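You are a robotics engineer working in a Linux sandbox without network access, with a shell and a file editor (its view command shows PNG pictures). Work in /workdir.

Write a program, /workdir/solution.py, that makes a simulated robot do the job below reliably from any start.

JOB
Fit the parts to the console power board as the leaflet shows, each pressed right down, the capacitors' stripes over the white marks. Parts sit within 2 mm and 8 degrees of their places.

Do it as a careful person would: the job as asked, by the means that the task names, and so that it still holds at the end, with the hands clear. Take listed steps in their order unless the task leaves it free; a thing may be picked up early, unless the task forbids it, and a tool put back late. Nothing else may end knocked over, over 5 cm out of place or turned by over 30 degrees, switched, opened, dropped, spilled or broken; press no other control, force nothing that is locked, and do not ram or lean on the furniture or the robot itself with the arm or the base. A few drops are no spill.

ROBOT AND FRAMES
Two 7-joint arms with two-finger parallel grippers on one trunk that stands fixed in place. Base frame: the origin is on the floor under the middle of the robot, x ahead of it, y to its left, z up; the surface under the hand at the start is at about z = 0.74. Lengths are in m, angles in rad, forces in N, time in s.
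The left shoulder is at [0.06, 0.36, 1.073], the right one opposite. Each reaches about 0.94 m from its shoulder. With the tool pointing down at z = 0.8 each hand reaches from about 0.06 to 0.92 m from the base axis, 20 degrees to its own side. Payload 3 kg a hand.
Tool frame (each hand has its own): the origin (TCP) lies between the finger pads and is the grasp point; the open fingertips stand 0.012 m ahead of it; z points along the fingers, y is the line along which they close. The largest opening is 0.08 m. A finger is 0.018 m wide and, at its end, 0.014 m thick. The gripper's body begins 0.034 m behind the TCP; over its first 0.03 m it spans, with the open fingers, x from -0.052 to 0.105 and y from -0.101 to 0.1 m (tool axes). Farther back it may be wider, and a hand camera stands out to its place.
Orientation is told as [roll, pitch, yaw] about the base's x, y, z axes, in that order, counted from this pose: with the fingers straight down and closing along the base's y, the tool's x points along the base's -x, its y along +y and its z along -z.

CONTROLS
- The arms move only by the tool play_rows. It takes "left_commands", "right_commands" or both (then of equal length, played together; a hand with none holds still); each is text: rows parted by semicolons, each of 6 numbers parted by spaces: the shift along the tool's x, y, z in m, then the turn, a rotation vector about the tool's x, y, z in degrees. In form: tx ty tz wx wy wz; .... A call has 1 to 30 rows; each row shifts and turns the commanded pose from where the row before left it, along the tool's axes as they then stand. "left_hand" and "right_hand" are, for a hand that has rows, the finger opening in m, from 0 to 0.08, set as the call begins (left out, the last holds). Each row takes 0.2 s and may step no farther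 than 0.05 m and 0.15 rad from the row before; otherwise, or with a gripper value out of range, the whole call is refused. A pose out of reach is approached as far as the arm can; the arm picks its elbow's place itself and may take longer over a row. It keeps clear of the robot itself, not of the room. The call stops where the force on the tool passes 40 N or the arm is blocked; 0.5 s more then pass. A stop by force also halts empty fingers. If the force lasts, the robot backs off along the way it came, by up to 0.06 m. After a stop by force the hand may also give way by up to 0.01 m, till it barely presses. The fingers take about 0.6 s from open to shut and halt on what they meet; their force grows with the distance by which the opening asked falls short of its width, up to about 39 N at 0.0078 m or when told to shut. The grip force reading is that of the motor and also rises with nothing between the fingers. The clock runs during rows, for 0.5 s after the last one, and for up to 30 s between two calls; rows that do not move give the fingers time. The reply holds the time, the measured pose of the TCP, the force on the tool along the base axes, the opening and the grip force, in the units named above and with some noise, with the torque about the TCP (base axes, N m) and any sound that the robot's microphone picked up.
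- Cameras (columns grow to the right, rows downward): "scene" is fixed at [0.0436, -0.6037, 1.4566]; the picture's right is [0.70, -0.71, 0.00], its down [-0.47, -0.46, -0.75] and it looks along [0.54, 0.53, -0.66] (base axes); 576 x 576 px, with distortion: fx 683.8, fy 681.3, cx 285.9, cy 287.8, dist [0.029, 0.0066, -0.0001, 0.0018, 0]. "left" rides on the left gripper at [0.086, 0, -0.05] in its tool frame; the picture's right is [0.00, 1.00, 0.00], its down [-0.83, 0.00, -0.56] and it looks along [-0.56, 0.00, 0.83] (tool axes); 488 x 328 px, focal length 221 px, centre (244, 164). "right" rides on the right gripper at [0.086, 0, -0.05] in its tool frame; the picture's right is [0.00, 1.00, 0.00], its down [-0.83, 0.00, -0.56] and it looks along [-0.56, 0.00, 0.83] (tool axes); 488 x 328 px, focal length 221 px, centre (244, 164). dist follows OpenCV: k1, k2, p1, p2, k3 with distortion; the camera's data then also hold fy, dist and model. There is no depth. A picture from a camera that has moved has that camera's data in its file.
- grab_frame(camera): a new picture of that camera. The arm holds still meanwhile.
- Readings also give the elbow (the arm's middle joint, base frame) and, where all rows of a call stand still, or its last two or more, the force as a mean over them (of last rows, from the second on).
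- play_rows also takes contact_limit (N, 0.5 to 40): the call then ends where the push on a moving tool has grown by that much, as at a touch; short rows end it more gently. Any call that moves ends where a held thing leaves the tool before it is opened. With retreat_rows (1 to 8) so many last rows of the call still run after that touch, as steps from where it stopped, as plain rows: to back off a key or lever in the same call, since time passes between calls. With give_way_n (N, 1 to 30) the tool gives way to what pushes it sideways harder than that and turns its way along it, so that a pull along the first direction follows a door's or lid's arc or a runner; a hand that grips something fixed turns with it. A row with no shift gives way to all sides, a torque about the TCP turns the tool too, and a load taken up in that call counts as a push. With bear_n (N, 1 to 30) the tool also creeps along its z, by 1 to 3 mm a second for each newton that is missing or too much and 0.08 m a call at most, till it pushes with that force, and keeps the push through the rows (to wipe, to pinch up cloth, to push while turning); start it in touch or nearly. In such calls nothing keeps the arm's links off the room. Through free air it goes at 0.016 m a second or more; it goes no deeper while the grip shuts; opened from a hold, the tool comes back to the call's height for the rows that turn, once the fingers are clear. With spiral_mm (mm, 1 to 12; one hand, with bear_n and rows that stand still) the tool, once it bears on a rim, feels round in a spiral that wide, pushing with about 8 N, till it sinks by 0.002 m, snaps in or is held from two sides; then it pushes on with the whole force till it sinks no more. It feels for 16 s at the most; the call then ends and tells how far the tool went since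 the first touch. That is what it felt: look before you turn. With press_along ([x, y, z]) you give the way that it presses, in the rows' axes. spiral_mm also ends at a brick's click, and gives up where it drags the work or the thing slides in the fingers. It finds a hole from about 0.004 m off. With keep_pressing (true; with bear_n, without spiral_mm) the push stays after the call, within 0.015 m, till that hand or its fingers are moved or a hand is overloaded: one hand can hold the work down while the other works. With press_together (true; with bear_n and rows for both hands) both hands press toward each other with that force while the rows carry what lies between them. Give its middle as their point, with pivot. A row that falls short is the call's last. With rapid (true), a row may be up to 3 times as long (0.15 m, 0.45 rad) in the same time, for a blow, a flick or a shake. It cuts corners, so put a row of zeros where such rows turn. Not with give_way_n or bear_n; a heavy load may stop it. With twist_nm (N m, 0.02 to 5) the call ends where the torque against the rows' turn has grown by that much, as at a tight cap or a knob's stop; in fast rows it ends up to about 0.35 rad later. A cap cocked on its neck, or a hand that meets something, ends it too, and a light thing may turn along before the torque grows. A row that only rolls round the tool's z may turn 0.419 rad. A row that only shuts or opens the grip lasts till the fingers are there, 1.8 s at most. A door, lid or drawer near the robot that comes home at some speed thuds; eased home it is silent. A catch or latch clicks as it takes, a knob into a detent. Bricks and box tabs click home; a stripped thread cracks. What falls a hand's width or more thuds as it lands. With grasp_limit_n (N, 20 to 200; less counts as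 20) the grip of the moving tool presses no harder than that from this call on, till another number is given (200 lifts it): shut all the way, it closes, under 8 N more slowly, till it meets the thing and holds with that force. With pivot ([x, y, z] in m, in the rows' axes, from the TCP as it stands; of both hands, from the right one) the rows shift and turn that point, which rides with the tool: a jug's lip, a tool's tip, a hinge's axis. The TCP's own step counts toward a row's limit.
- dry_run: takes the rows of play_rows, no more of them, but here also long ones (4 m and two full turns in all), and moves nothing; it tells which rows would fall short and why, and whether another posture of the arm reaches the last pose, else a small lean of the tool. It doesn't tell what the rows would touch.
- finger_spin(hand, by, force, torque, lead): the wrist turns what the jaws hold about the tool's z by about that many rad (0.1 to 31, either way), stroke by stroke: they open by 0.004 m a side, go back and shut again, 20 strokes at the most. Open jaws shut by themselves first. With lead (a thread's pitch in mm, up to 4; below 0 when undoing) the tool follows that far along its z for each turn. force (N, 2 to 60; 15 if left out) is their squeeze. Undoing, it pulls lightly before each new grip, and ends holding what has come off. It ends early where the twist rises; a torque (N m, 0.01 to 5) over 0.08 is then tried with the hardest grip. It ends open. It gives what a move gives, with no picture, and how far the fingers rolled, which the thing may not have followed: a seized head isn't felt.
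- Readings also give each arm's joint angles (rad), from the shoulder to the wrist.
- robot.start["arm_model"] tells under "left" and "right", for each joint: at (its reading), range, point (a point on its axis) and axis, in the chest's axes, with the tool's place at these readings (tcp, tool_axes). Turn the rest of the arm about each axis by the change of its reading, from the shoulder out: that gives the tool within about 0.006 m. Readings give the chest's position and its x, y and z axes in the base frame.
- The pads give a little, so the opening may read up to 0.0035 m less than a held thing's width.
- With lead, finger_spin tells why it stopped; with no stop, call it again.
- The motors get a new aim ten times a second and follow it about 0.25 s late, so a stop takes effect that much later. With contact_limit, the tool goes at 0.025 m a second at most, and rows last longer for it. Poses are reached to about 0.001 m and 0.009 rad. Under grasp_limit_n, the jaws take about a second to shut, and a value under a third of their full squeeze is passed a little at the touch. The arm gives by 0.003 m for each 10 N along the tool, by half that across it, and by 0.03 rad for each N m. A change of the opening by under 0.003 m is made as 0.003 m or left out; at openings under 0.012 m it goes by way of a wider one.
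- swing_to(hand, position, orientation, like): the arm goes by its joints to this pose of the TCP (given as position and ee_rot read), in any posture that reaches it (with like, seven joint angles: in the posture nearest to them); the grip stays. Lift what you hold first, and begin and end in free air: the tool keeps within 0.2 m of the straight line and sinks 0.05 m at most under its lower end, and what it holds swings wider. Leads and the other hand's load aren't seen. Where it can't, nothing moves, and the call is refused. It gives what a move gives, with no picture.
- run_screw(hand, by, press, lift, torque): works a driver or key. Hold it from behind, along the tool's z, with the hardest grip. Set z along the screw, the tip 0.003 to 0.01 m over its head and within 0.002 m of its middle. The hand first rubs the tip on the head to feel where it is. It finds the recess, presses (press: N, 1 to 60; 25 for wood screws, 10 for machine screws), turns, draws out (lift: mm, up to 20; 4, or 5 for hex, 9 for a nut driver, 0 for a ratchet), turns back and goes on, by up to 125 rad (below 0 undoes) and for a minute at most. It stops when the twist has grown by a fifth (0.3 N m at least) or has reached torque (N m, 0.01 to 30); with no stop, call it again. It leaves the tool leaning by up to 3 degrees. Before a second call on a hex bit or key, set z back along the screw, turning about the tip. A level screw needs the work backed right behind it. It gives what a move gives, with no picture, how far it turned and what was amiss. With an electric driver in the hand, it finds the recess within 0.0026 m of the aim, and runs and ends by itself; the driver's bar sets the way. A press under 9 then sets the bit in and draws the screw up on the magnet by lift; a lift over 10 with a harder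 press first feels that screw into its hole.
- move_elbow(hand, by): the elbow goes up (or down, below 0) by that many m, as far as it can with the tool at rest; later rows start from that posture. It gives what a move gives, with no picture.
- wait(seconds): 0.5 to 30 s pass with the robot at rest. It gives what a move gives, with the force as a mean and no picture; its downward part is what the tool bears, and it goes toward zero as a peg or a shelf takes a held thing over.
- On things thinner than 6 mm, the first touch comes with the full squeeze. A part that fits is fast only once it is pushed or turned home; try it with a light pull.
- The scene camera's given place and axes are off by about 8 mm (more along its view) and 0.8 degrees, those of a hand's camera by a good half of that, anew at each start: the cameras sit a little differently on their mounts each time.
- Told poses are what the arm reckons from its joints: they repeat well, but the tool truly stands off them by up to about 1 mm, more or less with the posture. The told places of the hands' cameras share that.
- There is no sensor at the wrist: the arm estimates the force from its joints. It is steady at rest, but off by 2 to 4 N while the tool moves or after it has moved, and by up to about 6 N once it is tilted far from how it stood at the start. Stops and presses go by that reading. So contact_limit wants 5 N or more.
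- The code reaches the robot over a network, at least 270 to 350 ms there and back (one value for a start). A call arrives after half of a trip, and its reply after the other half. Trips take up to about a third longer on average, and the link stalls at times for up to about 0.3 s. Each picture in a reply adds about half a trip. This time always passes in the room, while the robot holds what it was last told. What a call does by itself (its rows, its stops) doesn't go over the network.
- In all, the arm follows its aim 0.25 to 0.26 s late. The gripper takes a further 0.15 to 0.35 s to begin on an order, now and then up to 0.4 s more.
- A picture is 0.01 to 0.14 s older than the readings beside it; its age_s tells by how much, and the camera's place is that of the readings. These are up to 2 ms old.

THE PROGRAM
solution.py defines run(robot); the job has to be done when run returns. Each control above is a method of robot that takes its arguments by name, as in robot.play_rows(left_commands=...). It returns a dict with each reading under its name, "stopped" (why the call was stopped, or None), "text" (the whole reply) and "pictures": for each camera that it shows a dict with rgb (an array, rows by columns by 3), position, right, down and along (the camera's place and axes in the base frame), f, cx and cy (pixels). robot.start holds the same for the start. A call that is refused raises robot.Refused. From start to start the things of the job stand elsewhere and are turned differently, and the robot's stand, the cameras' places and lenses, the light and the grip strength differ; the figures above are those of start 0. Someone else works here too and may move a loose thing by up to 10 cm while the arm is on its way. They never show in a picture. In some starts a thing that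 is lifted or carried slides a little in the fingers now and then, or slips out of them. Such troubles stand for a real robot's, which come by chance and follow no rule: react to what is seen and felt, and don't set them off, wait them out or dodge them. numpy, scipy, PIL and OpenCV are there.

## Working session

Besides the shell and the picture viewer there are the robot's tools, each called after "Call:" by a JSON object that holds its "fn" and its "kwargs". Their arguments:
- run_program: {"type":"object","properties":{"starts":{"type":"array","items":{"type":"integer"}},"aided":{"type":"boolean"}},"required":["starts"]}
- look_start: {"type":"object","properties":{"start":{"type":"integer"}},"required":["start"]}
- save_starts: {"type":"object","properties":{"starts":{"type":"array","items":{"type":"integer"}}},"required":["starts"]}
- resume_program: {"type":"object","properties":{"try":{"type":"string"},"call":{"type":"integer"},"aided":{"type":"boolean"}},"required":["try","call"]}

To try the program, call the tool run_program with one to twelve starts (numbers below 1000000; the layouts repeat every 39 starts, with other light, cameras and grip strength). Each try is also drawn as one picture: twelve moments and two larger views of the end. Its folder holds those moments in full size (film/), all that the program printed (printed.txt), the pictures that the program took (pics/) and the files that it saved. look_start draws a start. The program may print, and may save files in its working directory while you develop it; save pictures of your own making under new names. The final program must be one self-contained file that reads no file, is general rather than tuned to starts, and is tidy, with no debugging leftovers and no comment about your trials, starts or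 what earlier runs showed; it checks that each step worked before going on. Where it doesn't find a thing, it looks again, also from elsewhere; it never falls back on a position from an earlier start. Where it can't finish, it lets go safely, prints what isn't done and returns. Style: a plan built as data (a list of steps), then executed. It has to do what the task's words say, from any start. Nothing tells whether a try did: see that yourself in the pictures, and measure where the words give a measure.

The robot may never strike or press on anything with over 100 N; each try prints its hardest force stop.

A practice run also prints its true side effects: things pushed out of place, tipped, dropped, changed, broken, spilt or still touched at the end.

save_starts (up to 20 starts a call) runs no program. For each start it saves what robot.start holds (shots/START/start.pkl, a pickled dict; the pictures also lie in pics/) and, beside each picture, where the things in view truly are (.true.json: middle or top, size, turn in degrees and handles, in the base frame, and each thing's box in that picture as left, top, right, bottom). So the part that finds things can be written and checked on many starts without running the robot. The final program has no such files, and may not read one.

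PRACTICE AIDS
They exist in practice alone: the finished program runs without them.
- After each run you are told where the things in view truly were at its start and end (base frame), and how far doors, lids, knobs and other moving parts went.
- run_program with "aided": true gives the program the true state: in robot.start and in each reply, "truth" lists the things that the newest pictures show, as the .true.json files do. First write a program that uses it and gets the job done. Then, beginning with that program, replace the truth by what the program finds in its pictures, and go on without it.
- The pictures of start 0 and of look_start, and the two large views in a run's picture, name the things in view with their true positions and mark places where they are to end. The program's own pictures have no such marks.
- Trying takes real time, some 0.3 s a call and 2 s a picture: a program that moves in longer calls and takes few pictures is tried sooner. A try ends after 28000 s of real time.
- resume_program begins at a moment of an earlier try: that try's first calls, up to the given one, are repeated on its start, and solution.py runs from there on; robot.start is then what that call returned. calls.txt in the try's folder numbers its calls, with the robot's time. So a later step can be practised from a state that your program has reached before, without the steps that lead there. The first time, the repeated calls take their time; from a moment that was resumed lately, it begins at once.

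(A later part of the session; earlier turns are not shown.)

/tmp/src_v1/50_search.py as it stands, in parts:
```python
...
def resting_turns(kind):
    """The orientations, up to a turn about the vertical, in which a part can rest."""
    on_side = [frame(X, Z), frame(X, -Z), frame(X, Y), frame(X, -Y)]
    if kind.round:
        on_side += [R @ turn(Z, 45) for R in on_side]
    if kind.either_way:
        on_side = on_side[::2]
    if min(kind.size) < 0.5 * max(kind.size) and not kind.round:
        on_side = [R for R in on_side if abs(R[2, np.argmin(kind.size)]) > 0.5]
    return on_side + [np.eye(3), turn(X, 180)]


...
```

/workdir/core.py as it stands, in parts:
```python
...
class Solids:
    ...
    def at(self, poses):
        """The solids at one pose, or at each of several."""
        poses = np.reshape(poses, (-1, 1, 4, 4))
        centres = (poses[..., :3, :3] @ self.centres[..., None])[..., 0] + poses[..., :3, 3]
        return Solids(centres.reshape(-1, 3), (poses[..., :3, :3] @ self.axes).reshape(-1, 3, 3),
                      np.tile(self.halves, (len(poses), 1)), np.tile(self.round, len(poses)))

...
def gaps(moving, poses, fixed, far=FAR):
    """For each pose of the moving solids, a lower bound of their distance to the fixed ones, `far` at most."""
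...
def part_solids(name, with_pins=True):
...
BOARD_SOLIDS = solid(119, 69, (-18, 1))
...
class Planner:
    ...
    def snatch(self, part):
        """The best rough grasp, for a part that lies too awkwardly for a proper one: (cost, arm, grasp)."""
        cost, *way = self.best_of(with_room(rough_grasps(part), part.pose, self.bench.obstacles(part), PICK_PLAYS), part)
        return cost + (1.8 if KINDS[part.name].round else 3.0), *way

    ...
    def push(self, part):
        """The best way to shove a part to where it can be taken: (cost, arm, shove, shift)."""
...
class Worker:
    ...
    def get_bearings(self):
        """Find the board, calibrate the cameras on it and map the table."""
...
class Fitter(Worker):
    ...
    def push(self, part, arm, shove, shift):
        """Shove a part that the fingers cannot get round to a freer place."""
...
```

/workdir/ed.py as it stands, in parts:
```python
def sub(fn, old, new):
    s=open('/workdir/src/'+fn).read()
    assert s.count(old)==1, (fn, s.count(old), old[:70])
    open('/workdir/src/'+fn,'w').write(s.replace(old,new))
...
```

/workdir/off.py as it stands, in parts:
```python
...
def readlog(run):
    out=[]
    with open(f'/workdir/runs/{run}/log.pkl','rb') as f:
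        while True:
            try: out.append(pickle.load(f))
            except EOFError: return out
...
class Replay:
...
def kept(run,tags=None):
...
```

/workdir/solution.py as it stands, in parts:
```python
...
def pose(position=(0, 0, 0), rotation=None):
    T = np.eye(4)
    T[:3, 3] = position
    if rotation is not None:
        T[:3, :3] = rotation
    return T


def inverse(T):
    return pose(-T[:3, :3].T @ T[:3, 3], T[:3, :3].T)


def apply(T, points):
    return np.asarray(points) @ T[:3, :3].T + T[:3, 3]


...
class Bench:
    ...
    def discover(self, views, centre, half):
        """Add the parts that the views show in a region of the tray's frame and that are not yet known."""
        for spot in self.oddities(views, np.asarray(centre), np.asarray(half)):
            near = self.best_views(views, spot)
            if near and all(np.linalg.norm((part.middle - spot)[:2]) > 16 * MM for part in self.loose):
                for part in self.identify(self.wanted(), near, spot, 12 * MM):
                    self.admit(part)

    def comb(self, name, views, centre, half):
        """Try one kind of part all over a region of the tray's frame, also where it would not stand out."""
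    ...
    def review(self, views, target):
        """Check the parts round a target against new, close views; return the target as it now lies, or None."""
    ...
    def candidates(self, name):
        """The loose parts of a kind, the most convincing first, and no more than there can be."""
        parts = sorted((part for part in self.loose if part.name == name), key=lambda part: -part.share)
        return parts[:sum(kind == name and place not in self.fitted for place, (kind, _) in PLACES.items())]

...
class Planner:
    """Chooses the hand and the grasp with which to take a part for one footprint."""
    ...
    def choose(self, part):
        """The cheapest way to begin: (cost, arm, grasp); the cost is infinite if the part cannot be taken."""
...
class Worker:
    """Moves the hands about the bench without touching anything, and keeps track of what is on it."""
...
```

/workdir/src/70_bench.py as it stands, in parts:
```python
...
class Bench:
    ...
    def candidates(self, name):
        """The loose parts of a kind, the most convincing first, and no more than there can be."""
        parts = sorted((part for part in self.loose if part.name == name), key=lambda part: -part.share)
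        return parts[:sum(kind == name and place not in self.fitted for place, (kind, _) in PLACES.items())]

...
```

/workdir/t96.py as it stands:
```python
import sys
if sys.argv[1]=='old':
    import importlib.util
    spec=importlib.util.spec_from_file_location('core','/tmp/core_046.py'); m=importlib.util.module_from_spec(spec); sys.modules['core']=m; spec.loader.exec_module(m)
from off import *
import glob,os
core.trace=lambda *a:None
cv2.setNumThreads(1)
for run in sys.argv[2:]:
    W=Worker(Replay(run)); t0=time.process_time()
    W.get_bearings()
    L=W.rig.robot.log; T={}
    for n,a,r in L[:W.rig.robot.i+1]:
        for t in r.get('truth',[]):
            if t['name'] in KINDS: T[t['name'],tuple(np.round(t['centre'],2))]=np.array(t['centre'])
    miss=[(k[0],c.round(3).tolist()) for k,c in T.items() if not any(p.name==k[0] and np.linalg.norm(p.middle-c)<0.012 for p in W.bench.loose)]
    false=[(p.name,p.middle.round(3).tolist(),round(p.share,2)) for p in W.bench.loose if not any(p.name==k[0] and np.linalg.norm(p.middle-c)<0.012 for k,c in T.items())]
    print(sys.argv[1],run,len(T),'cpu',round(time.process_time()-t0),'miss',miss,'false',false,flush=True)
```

View /workdir/v/a.png

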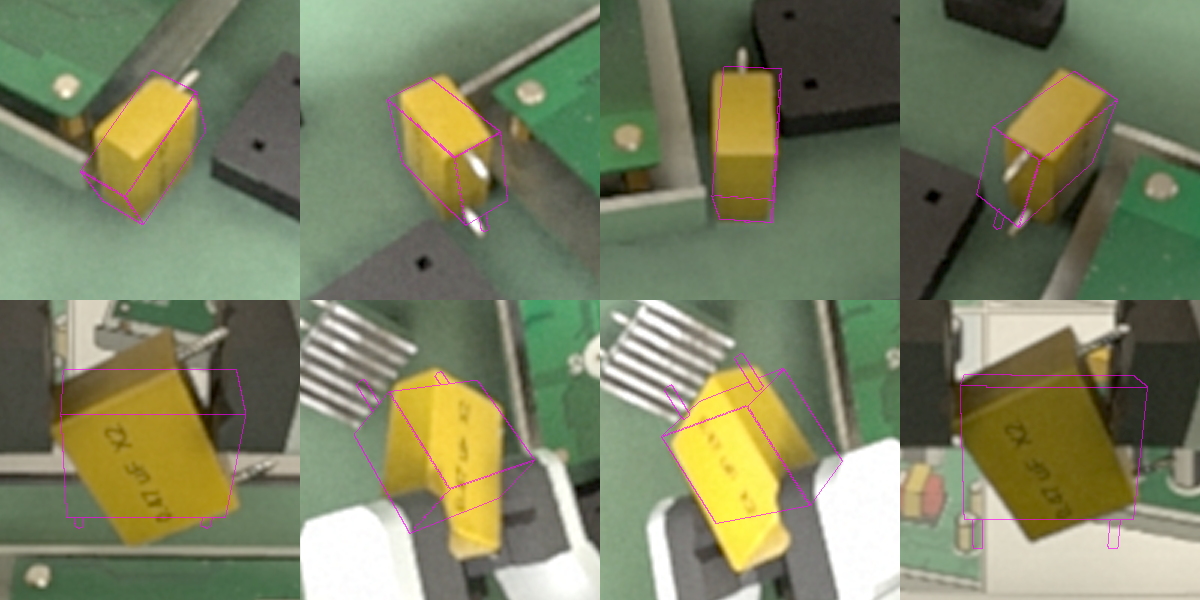

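```bash
cd /workdir && export OMP_NUM_THREADS=1 OPENBLAS_NUM_THREADS=1 && cat > /tmp/e.py <<'E'
from ed import *
sub('50_search.py','if min(kind.size) < 0.5 * max(kind.size) and not kind.round:','if min(kind.size) < 0.35 * max(kind.size):')
E
./e.sh; cp /tmp/final_v1.py solution.py
(timeout 200 python3 t96.py new 048_start232 048_start233 048_start234 048_start235 048_start236 048_start237 048_start238 > /tmp/r1.txt 2>&1 &)
timeout 200 python3 - <<'E'
from off import *
core.trace=lambda *a:None
L=readlog('050_start300'); last=None
for i,(n,a,r) in enumerate(L):
    for t in r.get('truth') or []:
        if t['name']=='large capacitor' and t['centre'][1]<-0.2 and i>290:
            c=np.array(t['centre'])
            if last is None or np.linalg.norm(c-last)>0.002: print(i,c,end='; ')
            last=c; li=i
print('last seen',li)
for run,lo,hi,name in (('050_start304',100,330,'output connector'),('050_start302',415,470,'film capacitor')):
  for tag,call,V,th in kept(run,['search','survey','review']):
    if not lo<call<hi: continue
    B=th['bench']; P=[np.array(t['centre']) for v in V for t in v.truth or [] if t['name']==name]
    if not P: continue
    P=P[-1]
    if tag=='review':
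        if np.linalg.norm(th['before'].middle-P)>0.02: continue
        B.loose=[p for p in B.loose if np.linalg.norm(p.middle-th['before'].middle)>1e-4]+[th['before']]
        p=B.review(V,th['before']); found=[p] if p else []
    else:
        B.loose=[]; B.discover(V,apply(inverse(B.tray),P)[:2],(0.04,0.04))
        if not B.candidates(name): B.comb(name,V,apply(inverse(B.tray),P)[:2]+0.01,(0.03,0.03)); print('   combed')
        found=B.loose
    print(run,tag,call,P*1e3,[(p.name,p.middle*1e3,p.pose[2,:3],round(p.gain),round(p.share,2)) for p in found],flush=True)
    if found and (tag=='review' or run.endswith('304') and call<120):
        W=Worker(Replay(run)); pl=Planner(B,W.arms,'J2' if name[0]=='o' else 'C1',2.5); c=pl.choose(found[0]); print('    choose',c[0],c[2] and (c[2].width,c[2].hold))
E
cat /tmp/r1.txt
```

```text
291 [ 0.44 -0.38  0.8 ]; 292 [ 0.44 -0.38  0.76]; 293 [ 0.44 -0.38  0.76]; 1438 [ 0.44 -0.38  0.76]; 1439 [ 0.44 -0.38  0.82]; last seen 1440
050_start304 search 115 [483. -65. 761.] [('output connector', array([483.48, -68.83, 761.61]), array([-0.03,  1.  , -0.01]), 155, np.float64(0.42))]
    choose inf None
050_start304 survey 156 [483. -65. 761.] [('output connector', array([483.8 , -69.  , 761.04]), array([-0.03, -1.  ,  0.01]), 139, np.float64(0.48))]
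050_start304 review 162 [483. -65. 761.] [('output connector', array([483.96, -68.84, 761.39]), array([-0.01, -1.  ,  0.  ]), 141, np.float64(0.46))]
    choose inf None
050_start304 search 171 [483. -65. 761.] [('output connector', array([483.54, -69.33, 761.8 ]), array([-0.01, -1.  ,  0.01]), 100, np.float64(0.35))]
050_start304 survey 211 [483. -65. 761.] [('output connector', array([483.78, -69.26, 761.03]), array([-0.02, -1.  ,  0.02]), 159, np.float64(0.57))]
050_start304 review 217 [483. -65. 761.] [('output connector', array([484.11, -69.19, 761.51]), array([-0., -1., -0.]), 136, np.float64(0.46))]
    choose inf None
050_start304 search 226 [483. -65. 761.] [('output connector', array([483.86, -69.02, 762.08]), array([-0.05, -1.  ,  0.  ]), 81, np.float64(0.31))]
050_start304 survey 266 [483. -65. 761.] [('output connector', array([483.8 , -69.17, 762.01]), array([-0.02, -1.  ,  0.  ]), 173, np.float64(0.56))]
050_start304 survey 306 [483. -65. 761.] [('output connector', array([483.78, -69.1 , 761.51]), array([-0.01, -1.  , -0.  ]), 155, np.float64(0.55))]
050_start304 review 312 [483. -65. 761.] [('output connector', array([483.86, -68.79, 761.9 ]), array([-0.03, -1.  ,  0.  ]), 132, np.float64(0.48))]
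    choose inf None
050_start302 search 435 [ 410. -119.  761.] [('film capacitor', array([ 407.57, -117.95,  760.51]), array([ 1.  ,  0.01, -0.01]), 238, np.float64(0.6)), ('bridge rectifier', array([ 365.81, -149.54,  766.6 ]), array([-0.,  0.,  1.]), 71, np.float64(0.2))]
050_start302 review 445 [ 410. -119.  761.] [('film capacitor', array([ 407.17, -117.98,  761.09]), array([ 1.  ,  0.02, -0.01]), 300, np.float64(0.71))]
    choose 3.5446344494889397 (np.float64(0.011), np.float64(0.25079440235690237))
050_start302 review 464 [ 410. -119.  761.] [('film capacitor', array([ 406.85, -117.99,  761.07]), array([ 1.  , -0.  , -0.03]), 244, np.float64(0.68))]
    choose 3.5139475002353393 (np.float64(0.011), np.float64(0.25079440235690253))
new 048_start232 13 cpu 28 miss [] false []
```

```bash
cd /workdir && export OMP_NUM_THREADS=1 OPENBLAS_NUM_THREADS=1 && timeout 150 python3 - <<'E'
from off import *
core.trace=lambda *a:None
run='050_start304'
tag,call,V,th=[k for k in kept(run,['review']) if k[1]==162][0]
B=th['bench']; B.loose=[p for p in B.loose if np.linalg.norm(p.middle-th['before'].middle)>1e-4]+[th['before']]
p=B.review(V,th['before']); W=Worker(Replay(run)); pl=Planner(B,W.arms,'J2',2.5)
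print(pl.choose(p)[0],pl.snatch(p)[0],pl.push(p)[::3], gaps(part_solids(p.name),p.pose,BOARD_SOLIDS.at(B.board)))
E
timeout 100 python3 t104.py new 046_start220 048_start239 048_start240 046_start222| cut -c1-260; cat /tmp/r1.txt
```

```text
inf 8.653388263335817 (np.float64(6.285413299404267), array([-0.02, -0.08,  0.  ])) [0.]
new 046_start220 search 148 output connector cpu 11 true 3 false []
new 046_start220 search 201 output connector cpu 12 true 3 false [('film capacitor', [300.0, -150.0, 4.0], 137, np.float64(0.36), ''), ('mains connector', [311.0, -2.0, 11.0], 169, np.float64(0.3), '')]
new 046_start220 search 412 bridge rectifier cpu 8 true 3 false []
new 048_start239 search 148 mains connector cpu 12 true 4 false []
new 048_start240 search 169 mains connector cpu 9 true 3 false []
new 048_start240 search 504 small capacitor cpu 12 true 2 false [('small capacitor', [99.0, 73.0, 26.0], 135, np.float64(0.31), 'comb')]
new 046_start222 search 257 film capacitor cpu 11 true 5 false []
new 048_start232 13 cpu 28 miss [] false []
new 048_start233 13 cpu 32 miss [] false [('bridge rectifier', [0.624, 0.287, 0.758], np.float64(0.1))]
new 048_start234 13 cpu 27 miss [] false [('bridge rectifier', [0.671, 0.237, 0.758], np.float64(0.11))]
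new 048_start235 13 cpu 30 miss [] false []
```

```bash
cd /workdir && export OMP_NUM_THREADS=1 OPENBLAS_NUM_THREADS=1 && for r in 233 234; do grep "spot.*rectifier" runs/048_start$r/trace.txt | head -4 | cut -c1-130; done; cat > t105.py <<'E'
from off import *
core.trace=lambda *a:None
for run in sys.argv[1:]:
    W=Worker(Replay(run)); W.get_bearings(); B=W.bench
    print(run,[((apply(inverse(B.tray),p.middle)*1e3).round(),p.pose[2,:3],round(p.gain),round(p.share,2),p.planted) for p in B.loose if p.name=='bridge rectifier'])
E
(python3 t105.py 048_start233 > /tmp/r2.txt &); python3 t105.py 048_start234; sleep 4; cat /tmp/r2.txt; tail -3 /tmp/r1.txt
```

```text
[69 83s cpu23]   spot [ 417.2  -211.77  756.1 ] 4 bridge rectifier [ 415.91 -199.63  766.57] 27 0.11 True
[69 83s cpu23]   spot [ 417.2  -211.77  756.1 ] 4 bridge rectifier [ 416.18 -200.51  765.38] 28 0.11 False
[69 83s cpu23]   spot [634.33 302.6  756.1 ] 1 bridge rectifier [623.83 286.58 757.61] 18 0.08 False
[69 85s cpu21]   spot [ 465.96 -261.46  756.23] 4 bridge rectifier [ 465.35 -249.49  766.68] 20 0.08 True
[69 85s cpu21]   spot [ 465.96 -261.46  756.23] 4 bridge rectifier [ 465.12 -249.76  766.01] 21 0.08 False
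[69 85s cpu21]   spot [681.45 249.61 756.23] 1 bridge rectifier [670.79 236.41 757.96] 15 0.08 False
048_start234 [(array([160., -61.,  18.]), array([-0.,  0.,  1.]), 20, np.float64(0.08), True), (array([-325.,  147.,   10.]), array([-0.02,  0.09, -1.  ]), 17, np.float64(0.11), False)]
new 048_start235 13 cpu 30 miss [] false []
new 048_start236 13 cpu 24 miss [] false []
new 048_start237 13 cpu 27 miss [] false []
```

```bash
cd /workdir && export OMP_NUM_THREADS=1 OPENBLAS_NUM_THREADS=1 && cat > /tmp/e.py <<'E'
from ed import *
sub('70_bench.py','''if part.name == name), key=lambda part: -part.share)''','''if part.name == name), key=lambda part: -part.share * (1 + part.planted / 2))''')
E
PYTHONPATH=/workdir python3 /tmp/e.py && ./build.sh final && python3 lint.py solution.py; python3 -c "import solution" && cp solution.py /tmp/final_v2.py && rm -rf /tmp/src_v2 && cp -r src /tmp/src_v2; diff /tmp/final_v1.py solution.py; awk '{ if (length($0)>m) m=length($0) } END {print m}' /tmp/final_v1.py; awk '{ if (length($0)>m) m=length($0) } END {print m}' solution.py; md5sum solution.py
```

```text
undefined set()
unused imports set()
long lines []
leftovers []
2808 lines
679c679
<         for ground, material in (("pad", "black"), ("other", "grey"), ("jaw", "black")):
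---
>         for ground, material, least in (("pad", "black", 1.0), ("other", "grey", 0.4), ("jaw", "black", 0.0)):
684c684
<         telling[on] = np.minimum(1, 5 * np.maximum(seen_odd, expected_odd))
---
>             telling[on] = np.clip(5 * np.maximum(seen_odd, expected_odd), least, 1)
742c742
<     if min(kind.size) < 0.5 * max(kind.size) and not kind.round:
---
>     if min(kind.size) < 0.35 * max(kind.size):
1271a1272
> BOARD_STEPS = solid(119, 69, (-18, -7)) + solid(113, 64, (-18, 1))      # closer to its outline, for what leans on it
1411c1412
<     def fixtures(self):
---
>     def fixtures(self, board=BOARD_SOLIDS):
1413c1414
<         solids = (TRAY_SOLIDS.at(self.tray) + BOARD_SOLIDS.at(self.board)
---
>         solids = (TRAY_SOLIDS.at(self.tray) + board.at(self.board)
1571,1572c1572,1573
<         proposals = [Part(name, T) for _, name, T in propose(names, views, point[:2], reach, self.levels(point, reach))
<                      if gaps(part_solids(name, False), T, fixed)[0] > -7 * MM]
---
>         offers = [Part(name, T) for _, name, T in propose(names, views, point[:2], reach, self.levels(point, reach))]
>         proposals = [part for part in offers if gaps(part_solids(part.name, False), part.pose, fixed)[0] > -7 * MM]
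1574c1575
<         tries = [part for kind, count in zip(kinds, (3, 2, 2, 1) if len(kinds) > 1 else (5,))
---
>         level = [part for kind, count in zip(kinds, (3, 2, 2, 1) if len(kinds) > 1 else (5,))
1576,1577c1577,1580
<         rough = sorted((fitted_part(part, views, stages=(1.5, 1.5, 1, 0.5, 0)) for part in tries), key=lambda part: -part.gain)
<         lying = [part for part in (refined(part, views) for part in rough[:2]) if part.credible and self.can_rest(part)]
---
>         lying = []
>         for tries, count in ((level, 2), (filter(None, map(self.leaning, offers[:4])), 1)):
>             rough = sorted((fitted_part(part, views, stages=(1.5, 1.5, 1, 0.5, 0)) for part in tries), key=lambda part: -part.gain)
>             lying += [part for part in (refined(part, views) for part in rough[:count]) if part.credible and self.can_rest(part)]
1580a1584,1592
>     def leaning(self, part):
>         """A level part tipped as it would come to rest on an edge of the fixed things; None if it would lie level."""
>         along = min(part.pose[:3, :3].T, key=lambda axis: abs(axis[2]))
>         tips = [np.eye(3)] + [turn(axis, angle) for angle in (-15, 15, -30, 30) for axis in (along, np.cross(Z, along))]
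>         poses = [pose((*part.middle[:2], self.tray[2, 3] + height * MM) - tip @ part.middle, tip) @ part.pose
>                  for height in range(-6, 40, 2) for tip in tips]
>         lowest = np.argmax(gaps(part_solids(part.name), poses, self.fixtures(BOARD_STEPS), 1 * MM) > -2 * MM)
>         return Part(part.name, poses[lowest]) if lowest % len(tips) else None
> 
1583c1595
<         fixed = self.fixtures()
---
>         fixed = self.fixtures(BOARD_STEPS)
1650c1662
<         parts = sorted((part for part in self.loose if part.name == name), key=lambda part: -part.share)
---
>         parts = sorted((part for part in self.loose if part.name == name), key=lambda part: -part.share * (1 + part.planted / 2))
132
132
ef9e88da81dd169953869a7998d83e85  solution.py
```

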